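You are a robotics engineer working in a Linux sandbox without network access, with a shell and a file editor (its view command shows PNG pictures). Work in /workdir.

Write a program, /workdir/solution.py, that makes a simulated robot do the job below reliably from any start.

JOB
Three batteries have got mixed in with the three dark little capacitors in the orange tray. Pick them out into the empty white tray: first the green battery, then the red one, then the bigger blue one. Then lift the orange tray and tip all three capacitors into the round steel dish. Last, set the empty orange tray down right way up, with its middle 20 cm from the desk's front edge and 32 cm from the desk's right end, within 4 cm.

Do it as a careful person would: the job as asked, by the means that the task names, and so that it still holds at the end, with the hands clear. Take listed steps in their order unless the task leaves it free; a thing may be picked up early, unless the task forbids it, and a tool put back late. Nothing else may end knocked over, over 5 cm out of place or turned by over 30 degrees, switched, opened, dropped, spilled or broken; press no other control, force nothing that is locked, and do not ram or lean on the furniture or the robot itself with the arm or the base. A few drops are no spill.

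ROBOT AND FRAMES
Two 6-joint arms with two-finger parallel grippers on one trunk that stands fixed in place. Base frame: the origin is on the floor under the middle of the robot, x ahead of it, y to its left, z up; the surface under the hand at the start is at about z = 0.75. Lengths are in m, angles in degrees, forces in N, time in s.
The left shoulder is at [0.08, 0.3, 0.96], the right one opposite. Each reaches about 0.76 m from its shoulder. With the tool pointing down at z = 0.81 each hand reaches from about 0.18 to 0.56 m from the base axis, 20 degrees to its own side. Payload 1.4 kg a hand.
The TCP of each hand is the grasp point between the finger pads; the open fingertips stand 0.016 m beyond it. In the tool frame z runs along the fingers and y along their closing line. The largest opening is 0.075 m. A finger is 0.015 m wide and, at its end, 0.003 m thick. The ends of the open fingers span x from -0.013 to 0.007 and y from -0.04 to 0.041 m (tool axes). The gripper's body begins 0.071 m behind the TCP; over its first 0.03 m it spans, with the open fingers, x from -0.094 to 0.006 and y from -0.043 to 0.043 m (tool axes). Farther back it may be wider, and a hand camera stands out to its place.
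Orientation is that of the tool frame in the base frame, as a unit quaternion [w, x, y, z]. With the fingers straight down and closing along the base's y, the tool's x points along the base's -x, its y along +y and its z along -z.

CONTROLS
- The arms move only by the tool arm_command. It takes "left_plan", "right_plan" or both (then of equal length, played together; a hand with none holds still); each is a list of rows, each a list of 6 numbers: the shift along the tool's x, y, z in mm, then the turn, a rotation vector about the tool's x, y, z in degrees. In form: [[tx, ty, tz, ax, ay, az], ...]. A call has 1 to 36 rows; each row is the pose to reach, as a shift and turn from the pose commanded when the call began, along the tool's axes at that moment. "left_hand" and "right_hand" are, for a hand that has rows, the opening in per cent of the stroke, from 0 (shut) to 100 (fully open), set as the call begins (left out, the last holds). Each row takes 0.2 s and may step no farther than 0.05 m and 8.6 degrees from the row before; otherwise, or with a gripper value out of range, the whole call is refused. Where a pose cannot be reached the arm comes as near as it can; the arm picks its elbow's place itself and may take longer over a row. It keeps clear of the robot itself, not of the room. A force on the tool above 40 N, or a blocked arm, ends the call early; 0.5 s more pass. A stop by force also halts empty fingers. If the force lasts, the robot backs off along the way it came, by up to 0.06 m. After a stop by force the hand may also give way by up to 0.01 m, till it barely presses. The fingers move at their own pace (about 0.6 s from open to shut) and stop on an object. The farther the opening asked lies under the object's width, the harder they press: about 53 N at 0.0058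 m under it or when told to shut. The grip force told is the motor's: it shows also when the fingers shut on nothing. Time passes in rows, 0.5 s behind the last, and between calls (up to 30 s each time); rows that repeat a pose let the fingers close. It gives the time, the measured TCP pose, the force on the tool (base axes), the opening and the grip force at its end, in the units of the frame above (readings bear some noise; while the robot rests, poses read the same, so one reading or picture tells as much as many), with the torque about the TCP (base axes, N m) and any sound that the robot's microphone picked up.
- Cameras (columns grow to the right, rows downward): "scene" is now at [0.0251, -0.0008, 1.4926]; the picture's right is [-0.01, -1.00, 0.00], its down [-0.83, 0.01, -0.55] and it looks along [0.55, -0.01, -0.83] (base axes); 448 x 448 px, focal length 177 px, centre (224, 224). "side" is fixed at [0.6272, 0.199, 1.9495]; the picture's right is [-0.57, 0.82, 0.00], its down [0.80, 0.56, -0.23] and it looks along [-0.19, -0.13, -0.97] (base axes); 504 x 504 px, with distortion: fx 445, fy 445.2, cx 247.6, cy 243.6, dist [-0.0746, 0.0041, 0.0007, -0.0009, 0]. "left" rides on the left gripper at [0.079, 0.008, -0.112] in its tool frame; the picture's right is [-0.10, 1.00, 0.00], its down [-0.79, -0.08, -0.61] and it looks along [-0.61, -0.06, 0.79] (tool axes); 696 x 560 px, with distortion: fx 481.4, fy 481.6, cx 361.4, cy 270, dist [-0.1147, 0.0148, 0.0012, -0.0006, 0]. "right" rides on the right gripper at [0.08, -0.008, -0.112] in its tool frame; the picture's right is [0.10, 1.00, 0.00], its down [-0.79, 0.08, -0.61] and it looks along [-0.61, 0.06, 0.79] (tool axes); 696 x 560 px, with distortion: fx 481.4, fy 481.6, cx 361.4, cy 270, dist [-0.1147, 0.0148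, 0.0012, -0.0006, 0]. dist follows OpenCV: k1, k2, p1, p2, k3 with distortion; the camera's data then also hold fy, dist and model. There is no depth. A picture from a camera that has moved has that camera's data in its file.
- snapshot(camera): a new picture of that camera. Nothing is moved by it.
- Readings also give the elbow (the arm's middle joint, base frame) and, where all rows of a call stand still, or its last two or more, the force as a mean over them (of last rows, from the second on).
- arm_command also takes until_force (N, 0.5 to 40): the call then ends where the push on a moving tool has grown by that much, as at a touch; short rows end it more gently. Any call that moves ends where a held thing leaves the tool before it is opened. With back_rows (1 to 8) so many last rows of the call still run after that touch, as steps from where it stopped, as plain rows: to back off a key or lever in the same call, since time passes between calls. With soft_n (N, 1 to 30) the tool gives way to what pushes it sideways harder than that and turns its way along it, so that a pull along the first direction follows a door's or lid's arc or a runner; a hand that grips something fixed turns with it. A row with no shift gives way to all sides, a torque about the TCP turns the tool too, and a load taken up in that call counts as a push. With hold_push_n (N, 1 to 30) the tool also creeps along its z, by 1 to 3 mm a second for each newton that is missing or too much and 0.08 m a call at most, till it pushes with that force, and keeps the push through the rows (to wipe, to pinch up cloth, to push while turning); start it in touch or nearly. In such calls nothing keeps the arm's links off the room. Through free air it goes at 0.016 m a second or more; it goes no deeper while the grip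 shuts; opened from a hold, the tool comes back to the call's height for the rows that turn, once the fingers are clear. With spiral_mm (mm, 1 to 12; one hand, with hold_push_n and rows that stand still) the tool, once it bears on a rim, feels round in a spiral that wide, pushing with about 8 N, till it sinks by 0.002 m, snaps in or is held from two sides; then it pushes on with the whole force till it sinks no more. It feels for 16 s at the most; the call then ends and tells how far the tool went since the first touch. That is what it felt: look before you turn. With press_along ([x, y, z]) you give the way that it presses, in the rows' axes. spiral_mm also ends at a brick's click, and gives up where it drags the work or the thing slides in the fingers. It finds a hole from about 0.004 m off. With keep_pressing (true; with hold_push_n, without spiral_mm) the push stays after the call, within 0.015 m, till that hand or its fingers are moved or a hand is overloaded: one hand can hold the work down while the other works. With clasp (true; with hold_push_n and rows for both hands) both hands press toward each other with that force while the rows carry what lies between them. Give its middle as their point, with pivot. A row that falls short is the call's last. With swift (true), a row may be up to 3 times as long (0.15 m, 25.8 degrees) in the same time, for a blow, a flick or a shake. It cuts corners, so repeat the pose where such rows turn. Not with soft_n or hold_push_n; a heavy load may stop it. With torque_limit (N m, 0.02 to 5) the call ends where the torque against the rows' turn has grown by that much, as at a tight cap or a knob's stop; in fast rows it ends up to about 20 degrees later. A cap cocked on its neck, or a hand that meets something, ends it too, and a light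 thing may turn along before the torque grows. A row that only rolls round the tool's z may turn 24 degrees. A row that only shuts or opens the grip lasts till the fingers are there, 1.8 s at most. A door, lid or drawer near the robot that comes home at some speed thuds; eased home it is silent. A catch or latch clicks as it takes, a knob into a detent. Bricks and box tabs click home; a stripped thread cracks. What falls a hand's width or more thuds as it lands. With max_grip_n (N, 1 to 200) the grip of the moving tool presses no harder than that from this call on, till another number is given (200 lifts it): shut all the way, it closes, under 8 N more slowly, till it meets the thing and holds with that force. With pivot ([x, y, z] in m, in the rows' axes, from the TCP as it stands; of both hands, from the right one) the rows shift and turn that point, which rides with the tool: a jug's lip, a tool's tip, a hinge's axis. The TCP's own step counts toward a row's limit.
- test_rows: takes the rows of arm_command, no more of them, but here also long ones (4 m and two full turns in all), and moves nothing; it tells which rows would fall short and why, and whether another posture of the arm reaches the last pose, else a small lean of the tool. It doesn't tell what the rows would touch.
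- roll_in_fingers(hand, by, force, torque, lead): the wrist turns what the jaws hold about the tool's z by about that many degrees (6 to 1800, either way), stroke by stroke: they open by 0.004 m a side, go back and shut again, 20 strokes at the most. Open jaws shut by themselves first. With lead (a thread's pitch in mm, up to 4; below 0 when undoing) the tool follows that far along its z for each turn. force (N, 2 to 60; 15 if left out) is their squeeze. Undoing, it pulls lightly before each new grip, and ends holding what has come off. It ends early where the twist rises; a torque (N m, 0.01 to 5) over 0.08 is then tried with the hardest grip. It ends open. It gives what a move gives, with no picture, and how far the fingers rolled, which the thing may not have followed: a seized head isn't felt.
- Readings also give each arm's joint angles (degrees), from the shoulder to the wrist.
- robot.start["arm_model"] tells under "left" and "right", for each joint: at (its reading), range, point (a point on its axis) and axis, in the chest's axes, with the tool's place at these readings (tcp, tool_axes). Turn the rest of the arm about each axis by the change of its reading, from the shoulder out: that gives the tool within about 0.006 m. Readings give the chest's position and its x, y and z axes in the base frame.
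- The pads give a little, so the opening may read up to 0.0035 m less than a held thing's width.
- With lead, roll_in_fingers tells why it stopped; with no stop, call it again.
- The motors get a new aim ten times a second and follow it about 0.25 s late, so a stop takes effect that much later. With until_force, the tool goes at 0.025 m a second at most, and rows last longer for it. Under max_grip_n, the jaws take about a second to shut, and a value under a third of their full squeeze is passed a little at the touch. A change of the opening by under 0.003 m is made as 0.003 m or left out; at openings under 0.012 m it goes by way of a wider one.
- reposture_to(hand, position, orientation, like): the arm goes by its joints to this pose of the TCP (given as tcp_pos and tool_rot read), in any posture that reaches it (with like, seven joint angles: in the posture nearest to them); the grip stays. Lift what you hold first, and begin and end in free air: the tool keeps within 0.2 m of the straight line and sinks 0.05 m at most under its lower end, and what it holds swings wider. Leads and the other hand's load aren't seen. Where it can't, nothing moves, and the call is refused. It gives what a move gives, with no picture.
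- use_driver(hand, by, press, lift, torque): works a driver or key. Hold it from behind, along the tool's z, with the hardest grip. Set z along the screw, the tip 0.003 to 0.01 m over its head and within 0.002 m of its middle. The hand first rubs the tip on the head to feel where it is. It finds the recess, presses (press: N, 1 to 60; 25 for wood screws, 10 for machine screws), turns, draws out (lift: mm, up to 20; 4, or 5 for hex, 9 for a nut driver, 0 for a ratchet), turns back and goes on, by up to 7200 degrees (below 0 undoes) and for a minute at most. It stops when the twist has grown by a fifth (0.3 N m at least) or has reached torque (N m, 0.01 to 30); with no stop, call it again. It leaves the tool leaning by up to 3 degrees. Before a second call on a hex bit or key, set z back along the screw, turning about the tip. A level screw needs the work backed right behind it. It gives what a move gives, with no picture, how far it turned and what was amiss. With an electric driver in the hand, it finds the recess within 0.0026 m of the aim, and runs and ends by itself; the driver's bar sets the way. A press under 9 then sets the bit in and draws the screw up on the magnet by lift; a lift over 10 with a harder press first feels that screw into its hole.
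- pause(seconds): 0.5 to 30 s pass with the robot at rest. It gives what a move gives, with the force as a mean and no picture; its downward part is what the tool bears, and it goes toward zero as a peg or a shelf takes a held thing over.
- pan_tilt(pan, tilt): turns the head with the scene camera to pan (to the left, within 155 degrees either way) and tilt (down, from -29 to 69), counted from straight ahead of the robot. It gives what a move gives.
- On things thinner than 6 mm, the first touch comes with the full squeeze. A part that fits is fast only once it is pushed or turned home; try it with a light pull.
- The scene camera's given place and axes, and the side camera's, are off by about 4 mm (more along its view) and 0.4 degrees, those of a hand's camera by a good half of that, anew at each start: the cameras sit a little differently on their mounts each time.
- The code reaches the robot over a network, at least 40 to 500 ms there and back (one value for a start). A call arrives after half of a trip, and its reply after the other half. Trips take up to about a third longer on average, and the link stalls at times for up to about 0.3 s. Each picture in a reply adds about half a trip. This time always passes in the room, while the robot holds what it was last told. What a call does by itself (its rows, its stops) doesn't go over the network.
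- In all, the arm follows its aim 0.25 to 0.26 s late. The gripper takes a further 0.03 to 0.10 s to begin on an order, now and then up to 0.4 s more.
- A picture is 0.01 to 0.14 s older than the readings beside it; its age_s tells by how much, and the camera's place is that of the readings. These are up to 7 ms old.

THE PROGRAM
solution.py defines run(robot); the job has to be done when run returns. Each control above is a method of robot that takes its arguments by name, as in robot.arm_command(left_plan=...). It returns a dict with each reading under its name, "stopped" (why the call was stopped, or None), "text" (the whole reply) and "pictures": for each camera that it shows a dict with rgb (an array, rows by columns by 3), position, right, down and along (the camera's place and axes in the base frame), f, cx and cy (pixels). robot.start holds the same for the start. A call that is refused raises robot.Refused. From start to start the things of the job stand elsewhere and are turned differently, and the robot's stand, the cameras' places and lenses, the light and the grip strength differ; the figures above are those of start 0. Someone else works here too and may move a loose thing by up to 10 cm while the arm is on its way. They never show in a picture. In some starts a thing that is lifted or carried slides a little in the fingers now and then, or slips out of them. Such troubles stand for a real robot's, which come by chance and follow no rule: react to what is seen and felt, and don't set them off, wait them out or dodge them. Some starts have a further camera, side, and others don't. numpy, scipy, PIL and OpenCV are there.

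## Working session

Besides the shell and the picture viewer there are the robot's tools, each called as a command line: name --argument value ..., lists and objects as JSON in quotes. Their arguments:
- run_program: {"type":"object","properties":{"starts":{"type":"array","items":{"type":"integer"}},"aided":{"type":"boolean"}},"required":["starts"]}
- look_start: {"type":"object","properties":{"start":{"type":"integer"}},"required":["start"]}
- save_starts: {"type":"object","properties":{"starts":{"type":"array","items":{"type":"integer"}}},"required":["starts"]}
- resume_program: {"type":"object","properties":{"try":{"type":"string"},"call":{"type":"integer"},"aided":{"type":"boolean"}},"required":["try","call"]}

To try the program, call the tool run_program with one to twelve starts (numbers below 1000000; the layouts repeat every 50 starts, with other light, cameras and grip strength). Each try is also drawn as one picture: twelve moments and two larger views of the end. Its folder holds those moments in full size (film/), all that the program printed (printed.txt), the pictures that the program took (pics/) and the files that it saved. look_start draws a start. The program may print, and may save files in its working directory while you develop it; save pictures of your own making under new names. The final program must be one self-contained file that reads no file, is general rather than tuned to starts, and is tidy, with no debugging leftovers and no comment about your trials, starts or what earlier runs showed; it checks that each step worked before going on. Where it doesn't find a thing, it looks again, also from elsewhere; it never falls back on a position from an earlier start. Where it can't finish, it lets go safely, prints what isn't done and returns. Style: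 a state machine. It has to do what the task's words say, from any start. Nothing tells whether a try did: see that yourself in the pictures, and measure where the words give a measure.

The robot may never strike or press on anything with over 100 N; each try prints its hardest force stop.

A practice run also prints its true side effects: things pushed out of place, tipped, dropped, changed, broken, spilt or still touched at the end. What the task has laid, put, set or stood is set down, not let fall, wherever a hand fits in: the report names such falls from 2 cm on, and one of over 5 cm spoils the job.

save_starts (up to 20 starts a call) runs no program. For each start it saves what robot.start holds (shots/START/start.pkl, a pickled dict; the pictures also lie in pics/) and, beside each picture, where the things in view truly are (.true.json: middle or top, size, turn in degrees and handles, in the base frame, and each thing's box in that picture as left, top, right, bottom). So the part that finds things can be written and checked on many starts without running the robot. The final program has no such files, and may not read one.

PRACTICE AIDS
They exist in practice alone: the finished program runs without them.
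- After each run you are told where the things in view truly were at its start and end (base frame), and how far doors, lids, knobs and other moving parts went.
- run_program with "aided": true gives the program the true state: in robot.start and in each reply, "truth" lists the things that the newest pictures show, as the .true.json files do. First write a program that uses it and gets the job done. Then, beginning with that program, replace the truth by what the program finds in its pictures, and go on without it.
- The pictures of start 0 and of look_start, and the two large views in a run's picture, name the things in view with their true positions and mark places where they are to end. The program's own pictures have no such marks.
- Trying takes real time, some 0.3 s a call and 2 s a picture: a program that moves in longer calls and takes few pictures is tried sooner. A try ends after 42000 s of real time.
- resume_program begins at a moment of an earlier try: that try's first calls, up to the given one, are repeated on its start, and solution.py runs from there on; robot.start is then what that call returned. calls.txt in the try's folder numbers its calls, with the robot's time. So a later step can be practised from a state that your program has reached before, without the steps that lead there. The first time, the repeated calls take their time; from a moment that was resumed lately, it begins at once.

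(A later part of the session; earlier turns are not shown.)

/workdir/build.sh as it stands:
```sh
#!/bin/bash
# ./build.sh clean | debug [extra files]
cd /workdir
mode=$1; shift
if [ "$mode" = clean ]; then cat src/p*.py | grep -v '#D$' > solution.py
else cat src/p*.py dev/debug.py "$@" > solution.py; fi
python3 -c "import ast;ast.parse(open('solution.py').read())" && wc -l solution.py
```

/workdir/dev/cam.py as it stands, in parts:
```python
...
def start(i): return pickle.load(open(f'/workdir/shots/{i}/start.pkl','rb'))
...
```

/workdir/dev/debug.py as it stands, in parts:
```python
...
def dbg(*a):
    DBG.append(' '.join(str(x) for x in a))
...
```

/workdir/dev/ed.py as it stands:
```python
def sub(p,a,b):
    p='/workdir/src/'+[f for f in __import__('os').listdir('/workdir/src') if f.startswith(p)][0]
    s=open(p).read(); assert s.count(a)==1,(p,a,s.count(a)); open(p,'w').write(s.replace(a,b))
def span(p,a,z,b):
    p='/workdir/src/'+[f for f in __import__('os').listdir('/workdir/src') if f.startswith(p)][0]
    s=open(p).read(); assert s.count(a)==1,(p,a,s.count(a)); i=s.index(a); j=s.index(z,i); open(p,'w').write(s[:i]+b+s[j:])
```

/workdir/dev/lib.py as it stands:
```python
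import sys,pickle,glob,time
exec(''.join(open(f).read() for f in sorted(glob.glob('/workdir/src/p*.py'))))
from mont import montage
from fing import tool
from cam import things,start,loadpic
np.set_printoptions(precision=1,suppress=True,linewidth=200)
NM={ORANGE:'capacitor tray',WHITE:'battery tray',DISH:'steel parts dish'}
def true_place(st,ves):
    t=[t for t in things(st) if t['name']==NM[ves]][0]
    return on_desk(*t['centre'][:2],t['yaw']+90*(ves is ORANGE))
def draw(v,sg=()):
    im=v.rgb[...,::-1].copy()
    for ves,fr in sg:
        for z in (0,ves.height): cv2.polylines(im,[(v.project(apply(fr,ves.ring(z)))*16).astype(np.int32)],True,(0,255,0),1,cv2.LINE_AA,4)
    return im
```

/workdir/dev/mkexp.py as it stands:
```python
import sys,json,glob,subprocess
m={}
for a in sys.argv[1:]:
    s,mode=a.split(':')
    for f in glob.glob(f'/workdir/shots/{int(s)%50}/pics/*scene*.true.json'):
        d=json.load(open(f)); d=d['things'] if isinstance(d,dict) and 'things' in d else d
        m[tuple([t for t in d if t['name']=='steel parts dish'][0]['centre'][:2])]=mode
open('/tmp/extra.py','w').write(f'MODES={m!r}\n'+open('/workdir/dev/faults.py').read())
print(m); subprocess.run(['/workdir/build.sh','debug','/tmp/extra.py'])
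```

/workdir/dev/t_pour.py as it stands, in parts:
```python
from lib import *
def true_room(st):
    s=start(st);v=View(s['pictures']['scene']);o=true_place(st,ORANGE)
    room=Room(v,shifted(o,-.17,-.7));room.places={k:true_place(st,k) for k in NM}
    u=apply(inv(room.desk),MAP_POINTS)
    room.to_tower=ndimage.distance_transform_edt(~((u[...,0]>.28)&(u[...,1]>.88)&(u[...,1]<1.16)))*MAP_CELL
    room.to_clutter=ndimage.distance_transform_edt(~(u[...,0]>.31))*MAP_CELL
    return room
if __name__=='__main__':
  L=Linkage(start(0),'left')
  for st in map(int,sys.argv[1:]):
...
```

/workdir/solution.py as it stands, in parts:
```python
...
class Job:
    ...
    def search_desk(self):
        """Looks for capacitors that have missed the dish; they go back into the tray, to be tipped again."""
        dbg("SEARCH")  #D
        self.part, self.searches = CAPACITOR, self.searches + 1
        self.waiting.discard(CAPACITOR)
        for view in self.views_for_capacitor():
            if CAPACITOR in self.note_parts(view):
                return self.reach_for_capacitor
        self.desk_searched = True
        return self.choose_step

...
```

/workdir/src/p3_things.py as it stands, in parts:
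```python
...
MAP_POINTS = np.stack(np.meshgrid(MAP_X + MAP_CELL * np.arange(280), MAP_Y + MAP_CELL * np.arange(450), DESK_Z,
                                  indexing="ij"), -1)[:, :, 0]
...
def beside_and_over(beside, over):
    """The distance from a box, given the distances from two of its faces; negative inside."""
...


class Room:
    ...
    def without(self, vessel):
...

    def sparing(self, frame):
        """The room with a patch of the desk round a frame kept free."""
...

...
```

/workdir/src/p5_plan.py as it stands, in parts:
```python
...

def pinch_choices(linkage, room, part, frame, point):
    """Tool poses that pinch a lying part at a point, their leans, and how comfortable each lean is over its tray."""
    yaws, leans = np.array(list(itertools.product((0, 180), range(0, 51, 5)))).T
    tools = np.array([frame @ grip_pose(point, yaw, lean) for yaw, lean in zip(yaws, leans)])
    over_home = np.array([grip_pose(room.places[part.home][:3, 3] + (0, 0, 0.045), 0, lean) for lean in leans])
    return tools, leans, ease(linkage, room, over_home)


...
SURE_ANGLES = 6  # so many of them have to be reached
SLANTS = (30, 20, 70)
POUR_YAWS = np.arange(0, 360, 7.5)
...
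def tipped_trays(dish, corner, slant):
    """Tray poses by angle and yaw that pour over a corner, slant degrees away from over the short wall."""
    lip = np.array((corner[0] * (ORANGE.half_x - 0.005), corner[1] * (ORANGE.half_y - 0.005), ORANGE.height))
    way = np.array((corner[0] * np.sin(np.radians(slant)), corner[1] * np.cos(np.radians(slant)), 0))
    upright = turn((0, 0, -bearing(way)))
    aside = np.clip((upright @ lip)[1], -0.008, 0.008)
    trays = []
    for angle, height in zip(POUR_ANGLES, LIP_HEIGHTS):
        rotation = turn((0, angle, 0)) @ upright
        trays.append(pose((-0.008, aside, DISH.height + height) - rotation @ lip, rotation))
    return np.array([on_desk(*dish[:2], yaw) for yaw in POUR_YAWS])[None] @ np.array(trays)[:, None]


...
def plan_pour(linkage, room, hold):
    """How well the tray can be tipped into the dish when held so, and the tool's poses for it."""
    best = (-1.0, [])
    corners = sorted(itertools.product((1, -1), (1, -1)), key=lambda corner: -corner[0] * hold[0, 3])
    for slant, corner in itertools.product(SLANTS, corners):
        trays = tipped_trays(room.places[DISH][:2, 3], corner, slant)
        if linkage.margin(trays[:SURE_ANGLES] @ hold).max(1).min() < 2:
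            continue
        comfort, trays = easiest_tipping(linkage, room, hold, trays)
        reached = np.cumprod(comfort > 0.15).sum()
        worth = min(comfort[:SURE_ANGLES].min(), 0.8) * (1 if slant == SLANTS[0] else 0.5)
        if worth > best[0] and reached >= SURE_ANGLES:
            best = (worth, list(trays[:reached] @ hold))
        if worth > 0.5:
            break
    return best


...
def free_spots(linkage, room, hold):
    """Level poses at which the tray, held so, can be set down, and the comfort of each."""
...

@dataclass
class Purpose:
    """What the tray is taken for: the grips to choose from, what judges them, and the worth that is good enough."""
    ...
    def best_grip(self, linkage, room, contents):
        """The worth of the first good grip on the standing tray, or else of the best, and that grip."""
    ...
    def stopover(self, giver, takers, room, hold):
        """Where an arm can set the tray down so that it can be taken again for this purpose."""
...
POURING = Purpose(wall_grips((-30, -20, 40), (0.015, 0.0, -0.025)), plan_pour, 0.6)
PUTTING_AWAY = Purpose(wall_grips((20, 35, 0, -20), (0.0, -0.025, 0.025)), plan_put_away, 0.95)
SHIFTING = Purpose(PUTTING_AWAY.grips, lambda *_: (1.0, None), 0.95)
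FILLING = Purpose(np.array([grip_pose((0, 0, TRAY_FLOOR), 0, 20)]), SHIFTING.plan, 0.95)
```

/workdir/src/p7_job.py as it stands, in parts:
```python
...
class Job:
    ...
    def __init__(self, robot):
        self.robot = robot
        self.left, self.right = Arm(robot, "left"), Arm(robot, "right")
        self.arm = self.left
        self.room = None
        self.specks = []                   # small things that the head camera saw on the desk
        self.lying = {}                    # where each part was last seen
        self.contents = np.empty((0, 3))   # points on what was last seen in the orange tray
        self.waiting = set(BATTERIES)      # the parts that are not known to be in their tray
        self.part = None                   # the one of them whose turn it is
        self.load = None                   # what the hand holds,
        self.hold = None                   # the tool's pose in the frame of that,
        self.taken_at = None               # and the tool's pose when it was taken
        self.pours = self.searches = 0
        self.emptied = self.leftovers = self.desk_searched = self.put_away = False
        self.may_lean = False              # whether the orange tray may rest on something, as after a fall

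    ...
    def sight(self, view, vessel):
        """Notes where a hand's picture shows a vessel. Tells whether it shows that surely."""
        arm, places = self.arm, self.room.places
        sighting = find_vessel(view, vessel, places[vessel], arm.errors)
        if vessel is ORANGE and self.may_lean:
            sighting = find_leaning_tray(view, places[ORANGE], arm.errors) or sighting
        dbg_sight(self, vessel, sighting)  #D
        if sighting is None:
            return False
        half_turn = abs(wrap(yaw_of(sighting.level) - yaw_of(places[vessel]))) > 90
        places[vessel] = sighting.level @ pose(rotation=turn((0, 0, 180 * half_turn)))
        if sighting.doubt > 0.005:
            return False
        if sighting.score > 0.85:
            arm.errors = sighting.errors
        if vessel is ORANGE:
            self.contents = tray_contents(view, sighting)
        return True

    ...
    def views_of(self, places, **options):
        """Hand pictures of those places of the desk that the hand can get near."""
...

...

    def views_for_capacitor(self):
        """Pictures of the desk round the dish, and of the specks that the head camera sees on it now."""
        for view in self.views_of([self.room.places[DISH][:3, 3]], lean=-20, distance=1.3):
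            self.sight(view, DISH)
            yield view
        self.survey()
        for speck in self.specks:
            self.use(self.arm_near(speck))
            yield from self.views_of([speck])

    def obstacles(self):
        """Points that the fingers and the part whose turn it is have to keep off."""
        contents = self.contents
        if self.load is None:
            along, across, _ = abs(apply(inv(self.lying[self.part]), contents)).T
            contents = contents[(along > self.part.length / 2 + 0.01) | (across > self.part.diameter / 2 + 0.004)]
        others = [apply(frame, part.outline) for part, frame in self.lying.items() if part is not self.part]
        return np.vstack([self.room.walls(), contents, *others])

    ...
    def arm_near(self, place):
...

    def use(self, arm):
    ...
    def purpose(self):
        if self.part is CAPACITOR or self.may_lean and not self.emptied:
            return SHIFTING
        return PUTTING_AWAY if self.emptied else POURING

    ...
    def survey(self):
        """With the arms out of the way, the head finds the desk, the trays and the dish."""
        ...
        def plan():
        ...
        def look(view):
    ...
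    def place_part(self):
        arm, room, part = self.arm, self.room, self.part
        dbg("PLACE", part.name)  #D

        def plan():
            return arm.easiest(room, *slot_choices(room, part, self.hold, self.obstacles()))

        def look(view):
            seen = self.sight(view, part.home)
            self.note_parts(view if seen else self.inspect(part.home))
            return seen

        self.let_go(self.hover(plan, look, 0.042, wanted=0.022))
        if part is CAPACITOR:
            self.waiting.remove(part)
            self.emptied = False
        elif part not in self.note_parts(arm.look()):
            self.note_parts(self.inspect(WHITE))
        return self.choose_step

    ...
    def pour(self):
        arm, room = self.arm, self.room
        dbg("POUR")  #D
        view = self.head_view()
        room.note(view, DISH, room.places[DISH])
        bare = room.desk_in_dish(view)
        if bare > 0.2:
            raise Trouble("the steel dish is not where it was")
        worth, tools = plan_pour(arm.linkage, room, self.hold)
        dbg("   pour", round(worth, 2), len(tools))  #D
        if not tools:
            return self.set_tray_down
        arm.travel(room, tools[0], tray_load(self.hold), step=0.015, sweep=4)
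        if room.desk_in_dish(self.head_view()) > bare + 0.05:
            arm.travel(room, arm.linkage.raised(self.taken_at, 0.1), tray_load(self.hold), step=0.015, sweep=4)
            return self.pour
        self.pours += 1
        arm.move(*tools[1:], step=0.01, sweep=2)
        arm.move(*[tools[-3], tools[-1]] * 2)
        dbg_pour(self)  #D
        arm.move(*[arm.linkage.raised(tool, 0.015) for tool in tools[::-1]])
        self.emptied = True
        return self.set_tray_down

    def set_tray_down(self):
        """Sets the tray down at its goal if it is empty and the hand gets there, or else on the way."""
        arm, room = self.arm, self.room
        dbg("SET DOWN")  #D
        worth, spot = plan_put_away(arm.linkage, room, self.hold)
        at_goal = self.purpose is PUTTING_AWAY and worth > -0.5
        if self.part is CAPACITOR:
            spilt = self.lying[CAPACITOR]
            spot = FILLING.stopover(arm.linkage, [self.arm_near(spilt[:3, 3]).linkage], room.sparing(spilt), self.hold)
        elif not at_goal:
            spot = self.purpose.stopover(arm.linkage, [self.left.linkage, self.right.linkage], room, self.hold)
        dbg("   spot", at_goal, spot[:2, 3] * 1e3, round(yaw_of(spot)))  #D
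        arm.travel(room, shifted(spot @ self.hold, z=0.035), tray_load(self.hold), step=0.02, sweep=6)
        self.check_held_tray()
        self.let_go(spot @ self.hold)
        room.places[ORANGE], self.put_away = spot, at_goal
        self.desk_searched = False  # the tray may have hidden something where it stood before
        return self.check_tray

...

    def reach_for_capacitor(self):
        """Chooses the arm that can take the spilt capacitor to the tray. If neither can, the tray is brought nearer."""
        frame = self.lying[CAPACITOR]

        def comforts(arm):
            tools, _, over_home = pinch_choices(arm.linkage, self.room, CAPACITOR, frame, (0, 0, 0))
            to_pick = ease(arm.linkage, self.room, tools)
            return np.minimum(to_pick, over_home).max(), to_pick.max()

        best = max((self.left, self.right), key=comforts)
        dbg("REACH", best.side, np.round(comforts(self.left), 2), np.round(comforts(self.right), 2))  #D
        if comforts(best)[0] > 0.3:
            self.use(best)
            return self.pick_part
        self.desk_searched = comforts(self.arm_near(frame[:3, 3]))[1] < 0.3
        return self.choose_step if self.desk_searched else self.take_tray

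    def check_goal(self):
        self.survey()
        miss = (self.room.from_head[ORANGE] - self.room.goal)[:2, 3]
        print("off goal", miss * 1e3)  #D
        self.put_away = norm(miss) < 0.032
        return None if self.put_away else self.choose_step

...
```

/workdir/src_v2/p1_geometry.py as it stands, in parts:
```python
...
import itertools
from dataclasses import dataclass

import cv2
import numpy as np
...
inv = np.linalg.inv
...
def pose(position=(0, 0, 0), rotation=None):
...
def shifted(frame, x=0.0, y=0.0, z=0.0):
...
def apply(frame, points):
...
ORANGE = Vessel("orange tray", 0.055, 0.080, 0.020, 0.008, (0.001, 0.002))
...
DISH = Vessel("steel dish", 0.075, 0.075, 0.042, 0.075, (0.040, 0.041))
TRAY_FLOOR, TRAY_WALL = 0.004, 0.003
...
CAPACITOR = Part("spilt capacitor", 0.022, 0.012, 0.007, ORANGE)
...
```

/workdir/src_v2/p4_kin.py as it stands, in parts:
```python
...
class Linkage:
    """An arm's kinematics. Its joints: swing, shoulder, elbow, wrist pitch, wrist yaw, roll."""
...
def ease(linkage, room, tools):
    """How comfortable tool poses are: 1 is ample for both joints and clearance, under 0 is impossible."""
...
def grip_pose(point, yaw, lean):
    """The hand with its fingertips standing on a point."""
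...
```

```bash
cd /workdir/dev && cat > e6.py <<'E'
from ed import *
span('p7','    def reach_for_capacitor(self):','    def check_goal','''    def reach_for_capacitor(self):
        """The arm on its side takes the spilt capacitor; if that arm cannot reach the tray, the tray is fetched."""
        frame = self.lying[CAPACITOR]
        arm = self.arm_near(frame[:3, 3])
        tools, _, over_home = pinch_choices(arm.linkage, self.room, CAPACITOR, frame, (0, 0, 0))
        to_pick = ease(arm.linkage, self.room, tools)
        dbg("REACH", arm.side, to_pick.max().round(2), over_home.max().round(2))  #D
        if np.minimum(to_pick, over_home).max() > 0.2:
            self.use(arm)
            return self.pick_part
        self.desk_searched = to_pick.max() < 0.2
        return self.choose_step if self.desk_searched else self.take_tray

''')
span('p7','        if self.part is CAPACITOR or self.may_lean and','\n    # ----','''        if self.part is CAPACITOR:
            spilt = self.lying[CAPACITOR]
            return Purpose(SHIFTING.grips, partial(plan_fetch, self.arm_near(spilt[:3, 3]).linkage, spilt), 0.7)
        return PUTTING_AWAY if self.emptied else SHIFTING if self.may_lean else POURING
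''')
span('p7','        """Sets the tray down at its goal','        dbg("   spot"','''        """Sets the tray down where it is wanted next if the hand gets there, or else on the way."""
        arm, room, purpose = self.arm, self.room, self.purpose
        dbg("SET DOWN")  #D
        worth, spot = (-1.0, None) if purpose is POURING else purpose.plan(arm.linkage, room, self.hold)
        at_goal = purpose is PUTTING_AWAY and worth > -0.5
        if worth <= -0.5:
            spot = purpose.stopover(arm.linkage, (self.left.linkage, self.right.linkage), room, self.hold)
''')
sub('p5','''
FILLING = Purpose(np.array([grip_pose((0, 0, TRAY_FLOOR), 0, 20)]), SHIFTING.plan, 0.95)''','')
sub('p5','''@dataclass
class Purpose:''','''def plan_fetch(filler, spilt, linkage, room, hold):
    """How well the tray, held so, can be put within the filler's reach and clear of a spilt part, and where."""
    spots, comfort = free_spots(linkage, room.sparing(spilt), hold)
    if not len(spots):
        return -1.0, None
    worth = np.minimum(comfort, ease(filler, room, np.array([over_tray(spot, 30) for spot in spots])))
    return worth.max(), spots[worth.argmax()]


@dataclass
class Purpose:''')
sub('p5','''    over_home = np.array([grip_pose(room.places[part.home][:3, 3] + (0, 0, 0.045), 0, lean) for lean in leans])
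    return tools, leans, ease(linkage, room, over_home)
''','''    return tools, leans, ease(linkage, room, np.array([over_tray(room.places[part.home], lean) for lean in leans]))
''')
sub('p5','''def pinch_choices(''','''def over_tray(frame, lean):
    return grip_pose(frame[:3, 3] + (0, 0, 0.045), 0, lean)


def pinch_choices(''')
sub('p1','from dataclasses import dataclass\n','from dataclasses import dataclass\nfrom functools import partial\n')
E
./py e6.py; cat > /tmp/a.py <<'E'
from t_pour import *
for st in range(0,50,3):
    s=start(st); room=true_room(st); u=apply(inv(room.desk),MAP_POINTS)
    room.to_tower=beside_and_over(.275-u[...,0],.882-u[...,1])-.015
    room.places[ORANGE]=room.goal; L,R=Linkage(s,'left'),Linkage(s,'right'); o=''
    for dx,dy in ((0,.15),(-.05,.19)):
        t=time.time(); P=Purpose(SHIFTING.grips,partial(plan_fetch,L,shifted(room.places[DISH],dx,dy)),.7)
        w,g=P.best_grip(R,room,np.empty((0,3)))
        o+=f'  w{w:.1f} {(P.plan(R,room.without(ORANGE),g)[1][:2,3]*100).round() if g is not None and w>-1 else None} {time.time()-t:.0f}s'
    print(st,(room.places[DISH][:2,3]*100).round(),o)
E
./py /tmp/a.py
```

```text
0 [47.  3.]   w0.7 [ 42. -14.] 2s  w0.7 [ 42. -14.] 2s
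3 [55. -6.]   w0.4 [47. 21.] 1s  w-1.0 None 1s
6 [ 65. -10.]   w1.4 [49. -8.] 0s  w1.4 [49. -8.] 0s
9 [51. -4.]   w1.0 [41. 15.] 0s  w0.8 [ 39. -15.] 0s
12 [42.  2.]   w1.4 [ 41. -14.] 0s  w1.4 [ 41. -14.] 0s
15 [47. -4.]   w0.8 [37. 13.] 0s  w1.0 [53. 15.] 1s
18 [56. -2.]   w0.2 [47. 19.] 1s  w-1.0 None 1s
21 [57. -0.]   w0.8 [47. 16.] 0s  w-1.0 None 1s
24 [44. -4.]   w0.9 [46. 21.] 1s  w1.1 [52. 11.] 0s
27 [44. -4.]   w0.4 [53. 17.] 3s  w1.1 [51. 15.] 2s
30 [50. -4.]   w0.8 [46. 21.] 1s  w0.3 [56. 15.] 2s
33 [48.  1.]   w0.0 [ 44. -14.] 2s  w0.5 [54. 14.] 2s
36 [ 47. -10.]   w0.8 [46. 16.] 0s  w0.9 [54.  4.] 0s
39 [53. -4.]   w0.5 [49. 21.] 1s  w0.5 [59.  9.] 1s
42 [45. -9.]   w0.7 [56.  4.] 0s  w1.2 [54.  6.] 0s
45 [50. -6.]   w0.8 [46. 21.] 1s  w1.1 [56. 13.] 1s
48 [39. -9.]   w0.7 [41. 16.] 0s  w1.9 [49.  8.] 0s
```

```bash
cd /workdir/dev && cat > e7.py <<'E'
from ed import *
sub('p5','SLANTS = (30, 20, 70)','SLANTS = (30, 20)')
sub('p5',"    aside = np.clip((upright @ lip)[1], -0.008, 0.008)\n","    aside = 0.4 * (upright @ lip)[1]\n")
sub('p5','pose((-0.008, aside,','pose((-0.015, aside,')
sub('p5','(1 if slant == SLANTS[0] else 0.5)','(1 if slant == SLANTS[0] else 0.6)')
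E
./py e7.py; cat > t_slant.py <<'E'
from t_pour import *
import lib
from multiprocessing import Pool
def one(a):
    st,sl=a; lib.SLANTS=sl
    s=start(st);L=Linkage(s,'left')
    room=true_room(st);u=apply(inv(room.desk),MAP_POINTS)
    room.to_tower=beside_and_over(.275-u[...,0],.882-u[...,1])-.015
    w,g=POURING.best_grip(L,room,np.empty((0,3)))
    if g is None: return (-1,0,0,0)
    t=plan_pour(L,room.without(ORANGE),g)[1]; T=t[2]@inv(g)
    return w,len(t),int(np.flatnonzero([(x==g).all() for x in POURING.grips])[0]),round(np.degrees(np.arcsin(abs(T[2,0]))))
if __name__=='__main__':
    with Pool(2) as p:
        for sl in eval(sys.argv[1]):
            t=time.time(); r=np.array(p.map(one,[(s,sl) for s in range(0,50)])); U=lambda c:dict(zip(*[x.tolist() for x in np.unique(c.astype(int),return_counts=True)]))
            print(sl,'worth pct',np.round(np.percentile(r[:,0],(0,4,10,25,50)),2).tolist(),'n',U(r[:,1]),'grips',U(r[:,2]),'slant',U(r[:,3]),'low',np.flatnonzero(r[:,0]<.5),round(time.time()-t),flush=True)
E
./py t_slant.py "[(30,20),(20,)]"; ./py mkexp.py 22:late,0,0.17 40:late,0,0.17
```

```text
(30, 20) worth pct [0.36, 0.8, 0.8, 0.8, 0.8] n {6: 5, 7: 28, 8: 17} grips {0: 49, 52: 1} slant {20: 1, 30: 49} low [6] 9
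(20,) worth pct [0.6, 0.8, 0.8, 0.8, 0.8] n {6: 1, 7: 26, 8: 23} grips {0: 49, 52: 1} slant {20: 50} low [] 9
1808 solution.py
{(0.496, 0.019): 'late,0,0.17', (0.557, 0.018): 'late,0,0.17'}
```

run_program --starts '[22,40]' --aided true

```text
start 22: the program ran to its end; ended at 552 s after 293 calls; force stops 0; side effects: none; picture: runs/030_start22/film.png
truly, at the start (base frame, m): small battery middle [0.505, 0.24, 0.759], turned 0.0 degrees; battery tray middle [0.512, 0.494, 0.758], turned -178.0 degrees; small battery middle [0.505, 0.2, 0.759], turned 0.0 degrees; aa battery middle [0.505, 0.16, 0.761], turned 0.0 degrees; capacitor tray middle [0.52, 0.2, 0.76], turned -90.0 degrees; steel parts dish middle [0.496, 0.019, 0.771], turned -177.0 degrees; capacitor middle [0.555, 0.249, 0.759], turned -90.0 degrees; capacitor middle [0.555, 0.164, 0.76], turned -90.0 degrees; bare desk strip top [0.48, 0.07, 0.75], turned -90.0 degrees; power resistor middle [0.686, -0.308, 0.758], turned -84.0 degrees; glass fuse middle [0.692, -0.202, 0.757], turned -98.0 degrees; precision screwdriver middle [0.723, -0.421, 0.756], turned -6.0 degrees; power resistor middle [0.73, -0.31, 0.758], turned -89.0 degrees; parts tray middle [0.735, -0.27, 0.758], turned -92.0 degrees; precision screwdriver middle [0.733, -0.454, 0.756], turned 3.0 degrees; blown fuse middle [0.732, -0.204, 0.757], turned -88.0 degrees
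truly, at the end (base frame, m): small battery middle [0.501, 0.524, 0.759], turned 2.0 degrees; battery tray middle [0.512, 0.494, 0.758], turned -178.0 degrees; small battery middle [0.503, 0.489, 0.759], turned 2.0 degrees; aa battery middle [0.503, 0.447, 0.761], turned 2.0 degrees; capacitor tray middle [0.415, 0.25, 0.76], turned -88.0 degrees; steel parts dish middle [0.496, 0.019, 0.771], turned -177.0 degrees; capacitor middle [0.501, 0.22, 0.755], turned -86.0 degrees; capacitor middle [0.413, 0.25, 0.76], turned -177.0 degrees; bare desk strip top [0.48, 0.07, 0.75], turned -90.0 degrees
truly, parts that move: computer power button slides from 0 (shut) to 2 (open) mm: -0 at the start, -0 to -0 on the way, -0 at the end
FAULT late,0,0.17
Trouble: the place for the hand does not stay put
Trouble: the place for the hand does not stay put
Trouble: the place for the hand does not stay put
Trouble: the place for the hand does not stay put
Trouble: the place for the hand does not stay put
Trouble: the place for the hand does not stay put
Trouble: the place for the hand does not stay put
Trouble: the place for the hand does not stay put
Trouble: the place for the hand does not stay put
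Trouble: the place for the hand does not stay put
Trouble: the place for the hand does not stay put
Trouble: the place for the hand does not stay put
Not done: putting the spilt capacitor in the orange tray; tipping the capacitors into the dish; setting the orange tray down at its place

start 40: the program ran to its end; ended at 766 s after 478 calls; force stops 0; side effects: none; picture: runs/030_start40/film.png
truly, at the start (base frame, m): small battery middle [0.555, 0.24, 0.759], turned 0.0 degrees; battery tray middle [0.578, 0.4, 0.758], turned -171.0 degrees; small battery middle [0.555, 0.2, 0.759], turned 0.0 degrees; aa battery middle [0.555, 0.16, 0.761], turned 0.0 degrees; capacitor tray middle [0.57, 0.2, 0.76], turned -90.0 degrees; steel parts dish middle [0.557, 0.018, 0.771], turned 0.0 degrees; capacitor middle [0.605, 0.249, 0.759], turned -90.0 degrees; capacitor middle [0.608, 0.209, 0.758], turned -90.0 degrees; capacitor middle [0.605, 0.164, 0.76], turned -90.0 degrees; bare desk strip top [0.53, 0.07, 0.75], turned -90.0 degrees; power resistor middle [0.736, -0.308, 0.758], turned -84.0 degrees; precision screwdriver middle [0.773, -0.421, 0.756], turned -6.0 degrees; power resistor middle [0.78, -0.31, 0.758], turned -89.0 degrees; case screw middle [0.752, 0.158, 0.756], turned 50.0 degrees; parts tray middle [0.785, -0.27, 0.758], turned -92.0 degrees; precision screwdriver middle [0.783, -0.454, 0.756], turned 3.0 degrees
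truly, at the end (base frame, m): small battery middle [0.574, 0.436, 0.759], turned -3.0 degrees; battery tray middle [0.579, 0.4, 0.758], turned -171.0 degrees; small battery middle [0.571, 0.4, 0.759], turned -2.0 degrees; aa battery middle [0.571, 0.366, 0.761], turned -3.0 degrees; capacitor tray middle [0.598, -0.186, 0.76], turned -88.0 degrees; steel parts dish middle [0.557, 0.018, 0.771], turned 0.0 degrees; capacitor middle [0.546, 0.3, 0.755], turned 164.0 degrees; capacitor middle [0.553, 0.032, 0.77], turned 43.0 degrees; bare desk strip top [0.53, 0.07, 0.75], turned -90.0 degrees
FAULT late,0,0.17
Trouble: the place for the hand does not stay put
off goal [-2.1 -1. ]
Not done: putting the spilt capacitor in the orange tray
```

```bash
cd /workdir/runs; f(){ awk '/^POUR/{f=1} f' $1/dbg.txt | grep -v '^  #\|held\|dish wood\|pinch\|sight\|RECOVER\|^room\|SURVEY\|miss\|contents\|CHECK\|^ \[\|grip' | sed 's/parts\(.*\)TRUE.*/\1/; s/(array.*//; s/spilt capacitor//; s/  */ /g' | cut -c1-70 | head -$2 | tr '\n' ';'; echo; }; f 030_start22 46; echo ====; f 030_start40 75; n=$(grep -n "does not stay" 030_start22/dbg.txt | head -1 | cut -d: -f1); sed -n "$((n-14)),${n}p" 030_start22/dbg.txt | cut -c1-150
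```

```text
POUR; pour 0.8 6; TRUE capacitor tray [484. 194. 890.] -90.0 115; TRUE capacitor [508. 221. 755.] -86.0 135; TRUE capacitor [351. 32. 754.] -40.0 90; TRUE capacitor [521. 172. 756.] 117.0 45;SET DOWN; spot False [441. 218.] 0;TAKE TRAY;SET DOWN; spot True [ 551. -182.] 0;SEARCH; s[515.9 199.3]81 ;REACH left 2.89 -2.8;TAKE TRAY;SET DOWN; spot False [421. 238.] 0;SEARCH; s[517.8 200.4]80 ;REACH left 2.79 5.1;PICK ; s[512.4 178.8]115 ; s[520. 184.2]114 ;PLACE ; ;SEARCH; ; s[507.7 209.7]96 ;REACH left 3.35 5.0;PICK ; s[511.5 212.4]92 ;PLACE ; ; ; ; ;TROUBLE Trouble('the place for the hand does not stay put') ;PLACE ; ; ; ; ;TROUBLE Trouble('the place for the hand does not stay put') ;PLACE ; ; ;
====
POUR; pour 0.8 7; TRUE capacitor tray [540. 191. 877.] -86.0 119; TRUE capacitor [546. 300. 755.] 164.0 135; TRUE capacitor [514. 228. 754.] -35.0 0; TRUE capacitor [554. 200. 756.] -61.0 135;SET DOWN; spot False [491. 194.] 0;TAKE TRAY;SET DOWN; spot True [ 601. -186.] 0;SEARCH; s[568.1 199. ]100 ;REACH left 2.43 -3.98;TAKE TRAY;SET DOWN; spot False [471. 214.] 0;SEARCH; b[603.3 378.5]78 ; b[559. 354.7]170 ;TAKE TRAY;SET DOWN; spot True [ 601. -186.] 0;SEARCH; s[568.2 199.3]102 b[600.5 378.6]80 ;REACH left 2.43 -4.17;TAKE TRAY;SET DOWN; spot False [471. 214.] 0;SEARCH; ; b[559.9 355.6]167 ;TAKE TRAY;SET DOWN; spot True [ 601. -186.] 0;SEARCH; s[567.4 198.3]89 b[586.2 365.2]18 ;REACH left 1.82 -4.07;TAKE TRAY;SET DOWN; spot False [471. 214.] 0;SEARCH; ; s[563. 183.6]110 b[558.7 355.1]169 ;REACH left 2.63 5.31;PICK ; s[557.1 191.7]106 ;PLACE ; ; ; ; b[547.7 355.6]1 ;TROUBLE Trouble('the place for the hand does not stay put') ;PLACE ; ; ;SEARCH; ;TAKE TRAY;POUR; pour 0.8 7; TRUE capacitor tray [547. 22. 885.] 37.0 119; TRUE capacitor [546. 300. 755.] 164.0 135; TRUE capacitor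 [553. 32. 770.] 43.0 0;SET DOWN; spot False [511. 194.] 15;SEARCH; ;TAKE TRAY;SET DOWN; spot True [ 601. -186.] 0;SEARCH; s[523.2 217.2]58 b[602.3 378. ]78 ;REACH left 3.34 -3.99;TAKE TRAY;
   sight orange tray [417.8 251.2] yaw -0.3 s1.00 d0.7 e[-0.5  2.8 -5.1] TRUE [415. 250. 760.] -88.0 0
   parts TRUE [501. 524. 759.]2 [503. 489. 759.]2 [503. 447. 761.]2
  #192 l n4 t388.8 aim[401.8 284.2 808. ] lag[-1.2 -2.  -2.3] [0.2 0.9 0.4] w7.9 F[ 3.6 -1.3 -0.6] m51 
  #193 snap left
   sight orange tray [415.7 251.4] yaw -0.5 s1.00 d0.7 e[-1.3  2.7 -4.9] TRUE [415. 250. 760.] -88.0 0
   parts TRUE [501. 524. 759.]2 [503. 489. 759.]2 [503. 447. 761.]2
  #194 l n4 t391.9 aim[399.7 218.4 808.1] lag[-0.4 -0.4  2.6] [-0.5 -0.2 -0.4] w7.9 F[-4.2  1.8  0.8] m53 
  #195 snap left
   sight orange tray [417.8 251.1] yaw -0.4 s0.99 d0.8 e[-0.5  2.9 -5.5] TRUE [415. 250. 760.] -88.0 0
   parts TRUE [501. 524. 759.]2 [503. 489. 759.]2 [503. 447. 761.]2
  #196 l n4 t394.9 aim[401.8 284.1 807.6] lag[2.8 0.4 0.6] [0.1 0.5 0.4] w7.9 F[2.6 0.  0.1] m51 
  #197 snap left
   sight orange tray [415.6 251.7] yaw -0.5 s0.99 d0.7 e[-1.3  2.7 -4.7] TRUE [415. 250. 760.] -88.0 0
   parts TRUE [501. 524. 759.]2 [503. 489. 759.]2 [503. 447. 761.]2
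TROUBLE Trouble('the place for the hand does not stay put') 
```

```bash
cd /workdir/dev && cat > e8.py <<'E'
from ed import *
sub('p7','''        if vessel is ORANGE:
            self.contents =''','''        if vessel is ORANGE and self.load is None:
            self.contents =''')
sub('p7','''            self.waiting.remove(part)
            self.emptied = False
''','''            self.waiting.remove(part)
            self.emptied = False
            self.sight(arm.look(), ORANGE)
''')
span('p7','    def views_for_capacitor(self):','    def obstacles','''    def views_from_either_side(self, places):
        for place in places:
            self.use(self.arm_near(place))
            yield from self.views_of([place])

    def views_for_capacitor(self):
        """Pictures of where one was last seen, of the desk round the dish, and of the specks that are on it now."""
        if CAPACITOR in self.lying:
            yield from self.views_from_either_side([self.lying.pop(CAPACITOR)[:3, 3]])
        if self.just_poured:
            for view in self.views_of([self.room.places[DISH][:3, 3]], lean=-20, distance=1.3):
                self.sight(view, DISH)
                yield view
            self.just_poured = False
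        self.survey()
        yield from self.views_from_either_side(self.specks)

''')
sub('p7','''        self.pours += 1
''','''        self.pours, self.just_poured = self.pours + 1, True
''')
sub('p7','self.emptied = self.leftovers = self.desk_searched','self.just_poured = self.emptied = self.leftovers = self.desk_searched')
E
./py e8.py; ./py mkexp.py 22:late,0,0.17 40:late,0,0.17 30:late,0,0.17
```

```text
1816 solution.py
{(0.496, 0.019): 'late,0,0.17', (0.557, 0.018): 'late,0,0.17', (0.499, -0.035): 'late,0,0.17'}
```

run_program --starts '[30,40]' --aided true

```text
start 30: the program ran to its end; ended at 304 s after 155 calls; force stops 0; side effects: none; picture: runs/031_start30/film.png
truly, at the start (base frame, m): small battery middle [0.505, 0.19, 0.759], turned 0.0 degrees; battery tray middle [0.514, 0.38, 0.758], turned -170.0 degrees; small battery middle [0.505, 0.15, 0.759], turned 0.0 degrees; aa battery middle [0.505, 0.11, 0.761], turned 0.0 degrees; capacitor tray middle [0.52, 0.15, 0.76], turned -90.0 degrees; steel parts dish middle [0.499, -0.035, 0.771], turned 174.0 degrees; capacitor middle [0.555, 0.199, 0.759], turned -90.0 degrees; capacitor middle [0.555, 0.114, 0.76], turned -90.0 degrees; bare desk strip top [0.48, 0.02, 0.75], turned -90.0 degrees; power resistor middle [0.686, -0.358, 0.758], turned -84.0 degrees; glass fuse middle [0.692, -0.252, 0.757], turned -98.0 degrees; power resistor middle [0.73, -0.36, 0.758], turned -89.0 degrees; blown fuse middle [0.732, -0.254, 0.757], turned -88.0 degrees; parts tray middle [0.735, -0.32, 0.758], turned -92.0 degrees; precision screwdriver middle [0.723, -0.471, 0.756], turned -6.0 degrees; precision screwdriver middle [0.733, -0.504, 0.756], turned 3.0 degrees
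truly, at the end (base frame, m): small battery middle [0.511, 0.414, 0.759], turned -1.0 degrees; battery tray middle [0.514, 0.38, 0.758], turned -170.0 degrees; small battery middle [0.506, 0.383, 0.759], turned -1.0 degrees; aa battery middle [0.506, 0.35, 0.761], turned -1.0 degrees; capacitor tray middle [0.546, -0.231, 0.76], turned -90.0 degrees; steel parts dish middle [0.499, -0.035, 0.771], turned 174.0 degrees; capacitor middle [0.508, -0.017, 0.769], turned -57.0 degrees; capacitor middle [0.458, -0.021, 0.77], turned -69.0 degrees; bare desk strip top [0.48, 0.02, 0.75], turned -90.0 degrees
truly, parts that move: computer power button slides from 0 (shut) to 2 (open) mm: -0 at the start, -0 to -0 on the way, -0 at the end
FAULT late,0,0.17
Trouble: the left arm was stopped in row 5 (left hand): the held thing left the tool; the commanded pose is now the measured one
off goal [-3.8  0.3]
The job is done.

start 40: the program ran to its end; ended at 507 s after 308 calls; force stops 0; side effects: none; picture: runs/031_start40/film.png
truly, at the start (base frame, m): small battery middle [0.555, 0.24, 0.759], turned 0.0 degrees; battery tray middle [0.578, 0.4, 0.758], turned -171.0 degrees; small battery middle [0.555, 0.2, 0.759], turned 0.0 degrees; aa battery middle [0.555, 0.16, 0.761], turned 0.0 degrees; capacitor tray middle [0.57, 0.2, 0.76], turned -90.0 degrees; steel parts dish middle [0.557, 0.018, 0.771], turned 0.0 degrees; capacitor middle [0.605, 0.249, 0.759], turned -90.0 degrees; capacitor middle [0.608, 0.209, 0.758], turned -90.0 degrees; capacitor middle [0.605, 0.164, 0.76], turned -90.0 degrees; bare desk strip top [0.53, 0.07, 0.75], turned -90.0 degrees; power resistor middle [0.736, -0.308, 0.758], turned -84.0 degrees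; precision screwdriver middle [0.773, -0.421, 0.756], turned -6.0 degrees; power resistor middle [0.78, -0.31, 0.758], turned -89.0 degrees; case screw middle [0.752, 0.158, 0.756], turned 50.0 degrees; parts tray middle [0.785, -0.27, 0.758], turned -92.0 degrees; precision screwdriver middle [0.783, -0.454, 0.756], turned 3.0 degrees
truly, at the end (base frame, m): small battery middle [0.576, 0.435, 0.759], turned -3.0 degrees; battery tray middle [0.579, 0.4, 0.758], turned -170.0 degrees; small battery middle [0.575, 0.401, 0.759], turned -3.0 degrees; aa battery middle [0.563, 0.369, 0.761], turned 177.0 degrees; capacitor tray middle [0.605, -0.181, 0.76], turned -89.0 degrees; steel parts dish middle [0.557, 0.018, 0.771], turned 0.0 degrees; capacitor middle [0.557, 0.313, 0.762], turned -130.0 degrees; capacitor middle [0.415, 0.217, 0.754], turned 74.0 degrees; capacitor middle [0.543, 0.008, 0.77], turned 17.0 degrees; bare desk strip top [0.53, 0.07, 0.75], turned -90.0 degrees
FAULT late,0,0.17
Trouble: the spilt capacitor is no longer there
Trouble: the spilt capacitor is no longer there
Trouble: the spilt capacitor is no longer there
Trouble: the spilt capacitor is no longer there
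Trouble: the spilt capacitor is no longer there
off goal [4.3 3.4]
The job is done.
```

```bash
cd /workdir/runs; f(){ awk '/^POUR/{f=1} f' $1/dbg.txt | grep -v '^  #\|held\|dish wood\|pinch\|sight\|RECOVER\|SURVEY\|miss\|contents\|CHECK\|grip' | sed 's/parts\(.*\)TRUE.*/\1/; s/^room.*specks/specks/; s/ 750\. *//; s/(array.*//; s/spilt capacitor//; s/  */ /g' | cut -c1-70 | head -$2 | tr '\n' ';'; echo; }; f 031_start30 12; echo ====; f 031_start40 95; ls 031_start40/pics/*scene.png | tail -1
```

```text
POUR; pour 0.8 6;specks [];TAKE TRAY;POUR; pour 0.8 8; TRUE capacitor tray [496. -27. 873.] -120.0 119; TRUE capacitor [508. -17. 769.] -57.0 135; TRUE capacitor [508. 5. 768.] -60.0 135; TRUE capacitor [458. -21. 770.] -69.0 180;SET DOWN; spot False [438.9 146. ] 180;
====
POUR; pour 0.8 7; TRUE capacitor tray [541. 192. 876.] -86.0 119; TRUE capacitor [557. 313. 762.] -130.0 50; TRUE capacitor [425. 213. 754.] 72.0 90; TRUE capacitor [574. 209. 756.] -59.0 45;SET DOWN; spot False [490.9 194. ] 0;TAKE TRAY;SET DOWN; spot True [ 600.9 -186. ] 0;SEARCH; ;specks [[583.1 205.8]; [426.6 225. ]]; b[553.5 363.6]6 s[588.4 197.6]124 ;REACH left 2.61 -4.01;TAKE TRAY;SET DOWN; spot False [470.9 194. ] 0;SEARCH; s[586.8 197.2]126 ;REACH left 2.7 5.31;PICK ; s[577.3 198.7]124 ;PLACE ; ;SEARCH;specks [];TAKE TRAY;POUR; pour 0.8 7; TRUE capacitor tray [548. 25. 882.] 37.0 119; TRUE capacitor [557. 313. 762.] -130.0 50; TRUE capacitor [415. 217. 754.] 74.0 135; TRUE capacitor [543. 8. 770.] 17.0 45;SET DOWN; spot False [510.9 194. ] 15;SEARCH; ;specks [[417.7 230.3]]; g[573.5 446.8]2 r[572. 412.9]6 s[414.2 230.4]74 ;REACH left 3.29 5.31;PICK ; ;TROUBLE Trouble('the is no longer there') ;specks [[417. 229.6]];SEARCH; g[569.5 442.7]1 ;specks [[417. 229.6]]; g[569.7 442.1]1 r[569.3 409.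 ]7 s[413.9 224.3]74 ;REACH left 3.21 5.31;PICK ; ;TROUBLE Trouble('the is no longer there') ;specks [[417.7 230.3]];SEARCH; g[567.4 440.5]5 r[566.3 406.5]3 ;specks [[417.7 230.3]]; g[567.7 441.7]2 r[568. 408.2]6 s[414.8 228.4]74 ;REACH left 3.26 5.31;PICK ; ;TROUBLE Trouble('the is no longer there') ;specks [[417.7 230.3]];SEARCH; g[566.4 440.4]4 r[566.2 407.4]6 s[413.8 224.8]66 ;REACH left 3.4 5.31;PICK ; g[573.4 448.3]12 ;TROUBLE Trouble('the is no longer there') ;specks [[417. 229.6]];SEARCH; g[564.2 438.7]3 r[565.2 405. ]1 s[413.1 223. ]74 ;REACH left 3.19 5.31;PICK ; ;TROUBLE Trouble('the is no longer there') ;specks [[417.7 230.3]];SEARCH; r[564.6 405.3]3 ;specks [[417. 229.6]]; g[565.5 439.8]3 r[565.8 405.6]3 ;TAKE TRAY;SET DOWN; spot True [ 600.9 -186. ] 0;SEARCH;specks [[417. 229.6]]; g[564.9 439. ]2 r[565.9 405.7]2 ;specks [[417. 229.6]];
031_start40/pics/344_scene.png
```

```bash
cd /workdir/dev && cat > e9.py <<'E'
from ed import *
sub('p7','''        self.waiting.discard(CAPACITOR)
''','')
E
./py e9.py; cd .. && ./build.sh clean && awk 'length>120{print FILENAME": "FNR}' solution.py; python3 -m pyflakes solution.py 2>&1 | head; grep -n "print(" solution.py; cat src/p4*
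```

```text
1651 solution.py
python3.13: No module named pyflakes
1304:                print("A place on the desk is passed over:", trouble)
1642:            print("Trouble:", trouble)
1650:            print("Trouble while giving up:", trouble)
1651:    print("Not done: " + "; ".join(job.not_done()) if job.not_done() else "The job is done.")


# ---------------------------------------------------------------- the arms

HAND_BALLS = np.array(  # x, y, z and radius in the tool frame: the camera and the gripper's body
    [(0.082, 0, -0.115, 0.022), (0.04, 0, -0.125, 0.012)]
    + [(x, y, -0.081, 0.010) for x in (-0.086, -0.044, -0.002) for y in (-0.04, 0, 0.04)]
    + [(-0.044, 0, -0.12, 0.045), (-0.044, 0, -0.17, 0.04)])
WRIST_BALLS = np.array([(-0.06, 0, 0, 0.038), (0, 0, -0.07, 0.045)])  # the motors, in the frame of the wrist link
TIP_BALLS = np.array([(0, y, z, r) for y in (-0.018, 0.018) for z, r in ((0.008, 0.008), (-0.03, 0.02))]
                     + [(-0.04, y, -0.045, 0.015) for y in (-0.012, 0.012)])


class Linkage:
    """An arm's kinematics. Its joints: swing, shoulder, elbow, wrist pitch, wrist yaw, roll."""

    def __init__(self, start, side):
        model = start["arm_model"][side]
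        points = np.array(model["point"]) @ np.array(start["chest axes"]) + start["chest position"]
        tcp = np.array(model["tcp"]) @ np.array(start["chest axes"]) + start["chest position"]
        tool = np.array(model["tool_axes"]) @ np.array(start["chest axes"])
        self.foot = np.array((*points[0, :2], points[1, 2]))
        self.shoulder_offset = norm(points[1] - self.foot)
        self.upper, self.fore = norm(points[3] - points[1]), norm(points[4] - points[3])
        cross = points[6] + tool[2] * ((points[5] - points[6]) @ tool[2])
        self.wrist = norm(cross - points[4])
        self.cross = tool @ (cross - tcp)
        bend = np.arccos((points[3] - points[1]) @ (points[4] - points[3]) / self.upper / self.fore)
        self.elbow_zero = model["at"][3] - np.degrees(bend)
        ranges = np.array(model["range"], float)
        self.limits = np.array([(-100, 100), ranges[1], (self.elbow_zero + 15, ranges[3, 1]), ranges[4],
                                ranges[5] - ranges[5].mean(), ranges[6]])

    def wrist_link(self, tools):
        """The swing and the pitch (radians) of the wrist link for tool poses, and its frames where the axes cross."""
        cross, z = tools[..., :3, 3] + tools[..., :3, :3] @ self.cross, tools[..., :3, 2]
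        swing = np.arctan2(cross[..., 1] - self.foot[1], cross[..., 0] - self.foot[0])
        pitch = np.arctan2(-z[..., 0] * np.cos(swing) - z[..., 1] * np.sin(swing), -z[..., 2]) + np.pi
        sideways = np.stack([-np.sin(swing), np.cos(swing), 0 * swing], -1)
        along = np.stack([np.sin(pitch) * np.cos(swing), np.sin(pitch) * np.sin(swing), np.cos(pitch)], -1)
        return swing, pitch, np.stack([np.cross(sideways, along), sideways, along, cross], -1)

    def joints(self, tools):
        """The joint angles for tool poses; out of reach, the elbow's falls under its limit."""
        swing, pitch, links = self.wrist_link(tools)
        unrolled, sideways, cross = links[..., 0], links[..., 1], links[..., 3] - self.foot
        x, z = tools[..., :3, 0], tools[..., :3, 2]
        roll = np.arctan2((x * np.cross(z, unrolled)).sum(-1), (x * unrolled).sum(-1))
        out = norm(cross[..., :2], axis=-1) - self.shoulder_offset - self.wrist * np.sin(pitch)
        up = cross[..., 2] - self.wrist * np.cos(pitch)
        cosine = (out ** 2 + up ** 2 - self.upper ** 2 - self.fore ** 2) / (2 * self.upper * self.fore)
        bend = np.arccos(np.clip(cosine, -1, 1)) - np.maximum(cosine - 1, 0)
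        shoulder = np.arctan2(out, up) - np.arctan2(self.fore * np.sin(bend), self.upper + self.fore * np.cos(bend))
        yaw = np.arcsin(np.clip((z * sideways).sum(-1), -1, 1))
        angles = np.degrees(np.stack([swing, shoulder, bend, pitch - shoulder - bend, yaw, roll], -1))
        return angles + (0, 0, self.elbow_zero, -self.elbow_zero, 0, 0)

    def tool(self, joints):
        swing, shoulder, elbow, pitch, yaw, roll = joints
        frame = pose(self.foot, turn((0, 0, swing))) @ pose((self.shoulder_offset, 0, 0))
        for angle, length in ((shoulder, self.upper), (elbow - self.elbow_zero, self.fore),
                              (pitch + self.elbow_zero, self.wrist)):
            frame = frame @ pose(rotation=turn((0, angle, 0))) @ pose((0, 0, length))
        return frame @ pose(rotation=turn((-yaw, 0, 0)) @ turn((0, 0, roll))) @ pose(-self.cross)

    def margin(self, tools):
        """How many degrees the tightest joint has left."""
        joints = self.joints(tools)
        return np.minimum(joints - self.limits[:, 0], self.limits[:, 1] - joints).min(-1)

    def clearance(self, room, tools, balls=HAND_BALLS):
        """The room that is left round the wrist and round balls that ride with the tool."""
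        return np.minimum(room_for(room, tools, balls), room_for(room, self.wrist_link(tools)[2], WRIST_BALLS))

    def raised(self, tool, height):
        """A higher pose, drawn toward the shoulder where the arm cannot go straight up."""
        inward = -heading(bearing(tool[:3, 3] - self.foot))
        ends = np.array([shifted(tool, *inward[:2] * height * part, height) for part in (0, 0.25, 0.5, 1)])
        return ends[np.minimum(self.margin(ends), 3).argmax()]


def balls_at(frames, balls):
    return np.swapaxes(frames[..., :3, :3] @ balls[:, :3].T + frames[..., :3, 3:], -1, -2)


def room_for(room, frames, balls, **options):
    """The clearance of the balls in each of the frames."""
    return (room.clearance(balls_at(frames, balls), **options) - balls[:, 3]).min(-1)


def ease(linkage, room, tools):
    """How comfortable tool poses are: 1 is ample for both joints and clearance, under 0 is impossible."""
    return np.minimum(linkage.margin(tools) / 12, linkage.clearance(room, tools) / 0.02)


def grip_pose(point, yaw, lean):
    """The hand with its fingertips standing on a point."""
    tool = hand_pose((0, 0, 0), yaw, lean)
    lowest = apply(tool, ((0.006, 0, 0.016), (-0.010, 0, 0.016)))[:, 2].min()
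    middle = apply(tool, (-0.002, 0, 0.012))
    return shifted(tool, point[0] - middle[0], point[1] - middle[1], point[2] - lowest)


DETOURS = np.array(list(itertools.product(np.arange(0, 0.19, 0.015), np.arange(0, 0.13, 0.02))))  # up, inward


def cheapest_chain(first, links):
    """The cost and the columns of the cheapest way through rows; a link gives the costs [to, from] of a row."""
    total, steps = first, []
    for link in links:
        options = total + link
        steps.append(options.argmin(1))
        total = options.min(1)
    columns = [total.argmin()]
    for step in reversed(steps):
        columns.insert(0, step[columns[0]])
    return total.min(), columns


def plan_route(linkage, room, start, end, balls, wanted):
    """A way between tool poses that bulges up and toward the shoulder to keep the wanted clearance, or None."""
    straight = [start] + between(start, end, 0.015, 5)
    by_joints = [linkage.tool(angles) for angles in np.linspace(*linkage.joints(np.array([start, end])), len(straight))]
    jump = 1e9 * (abs(DETOURS[:, None] - DETOURS).max(-1) > 0.021)
    ends_only = 1e9 * DETOURS.any(1)
    best = (1e3, None)
    for line in (straight, by_joints):
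        line = np.array([start] * 10 + line[1:-1] + [end] * 10)
        inward = linkage.foot[:2] - line[:, :2, 3]
        tools = np.repeat(line[:, None], len(DETOURS), 1)
        tools[..., :2, 3] += (inward / norm(inward, axis=1, keepdims=True))[:, None] * DETOURS[:, 1:]
        tools[..., 2, 3] += DETOURS[:, 0]
        clear, margin = linkage.clearance(room, tools, balls), linkage.margin(tools)
        barred = (clear < min(0.006, clear[[0, -1], 0].min() - 0.003)) | (margin < min(2, margin[[0, -1], 0].min() - 1))
        toll = 1 + 60 * np.maximum(1 - clear / wanted, 0) ** 2 + 15 * np.maximum(1 - margin / 12, 0) ** 2 + 1e6 * barred
        links = []
        for row in range(1, len(line)):
            swing = norm(turn_vector(line[row - 1, :3, :3].T @ line[row, :3, :3])) * 0.002
            length = np.hypot(norm(tools[row, :, None, :3, 3] - tools[row - 1, :, :3, 3], axis=-1), swing)
            links.append(length * (toll[row][:, None] + toll[row - 1]) / 2 + jump)
        links[-1] += ends_only[:, None]
        cost, columns = cheapest_chain(ends_only, links)
        if cost < 0.8 * best[0]:
            best = (cost, tools[np.arange(len(line)), columns])
    return best[1]


def paced(poses, step, sweep):
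    """Poses along a chain of poses, evenly spaced by step or sweep at the most, without its first."""
    fine = [poses[0]]
    for tool in poses[1:]:
        fine += between(fine[-1], tool, step / 5, sweep / 5)
    gone = np.cumsum([max(norm((after - before)[:3, 3]) / step, norm(turn_vector(inv(before) @ after)) / sweep)
                      for before, after in zip(fine, fine[1:])])
    marks = np.linspace(0, gone[-1], int(np.ceil(gone[-1])) + 1)[1:-1]
    return [fine[1 + abs(gone - mark).argmin()] for mark in marks] + [poses[-1]]
```

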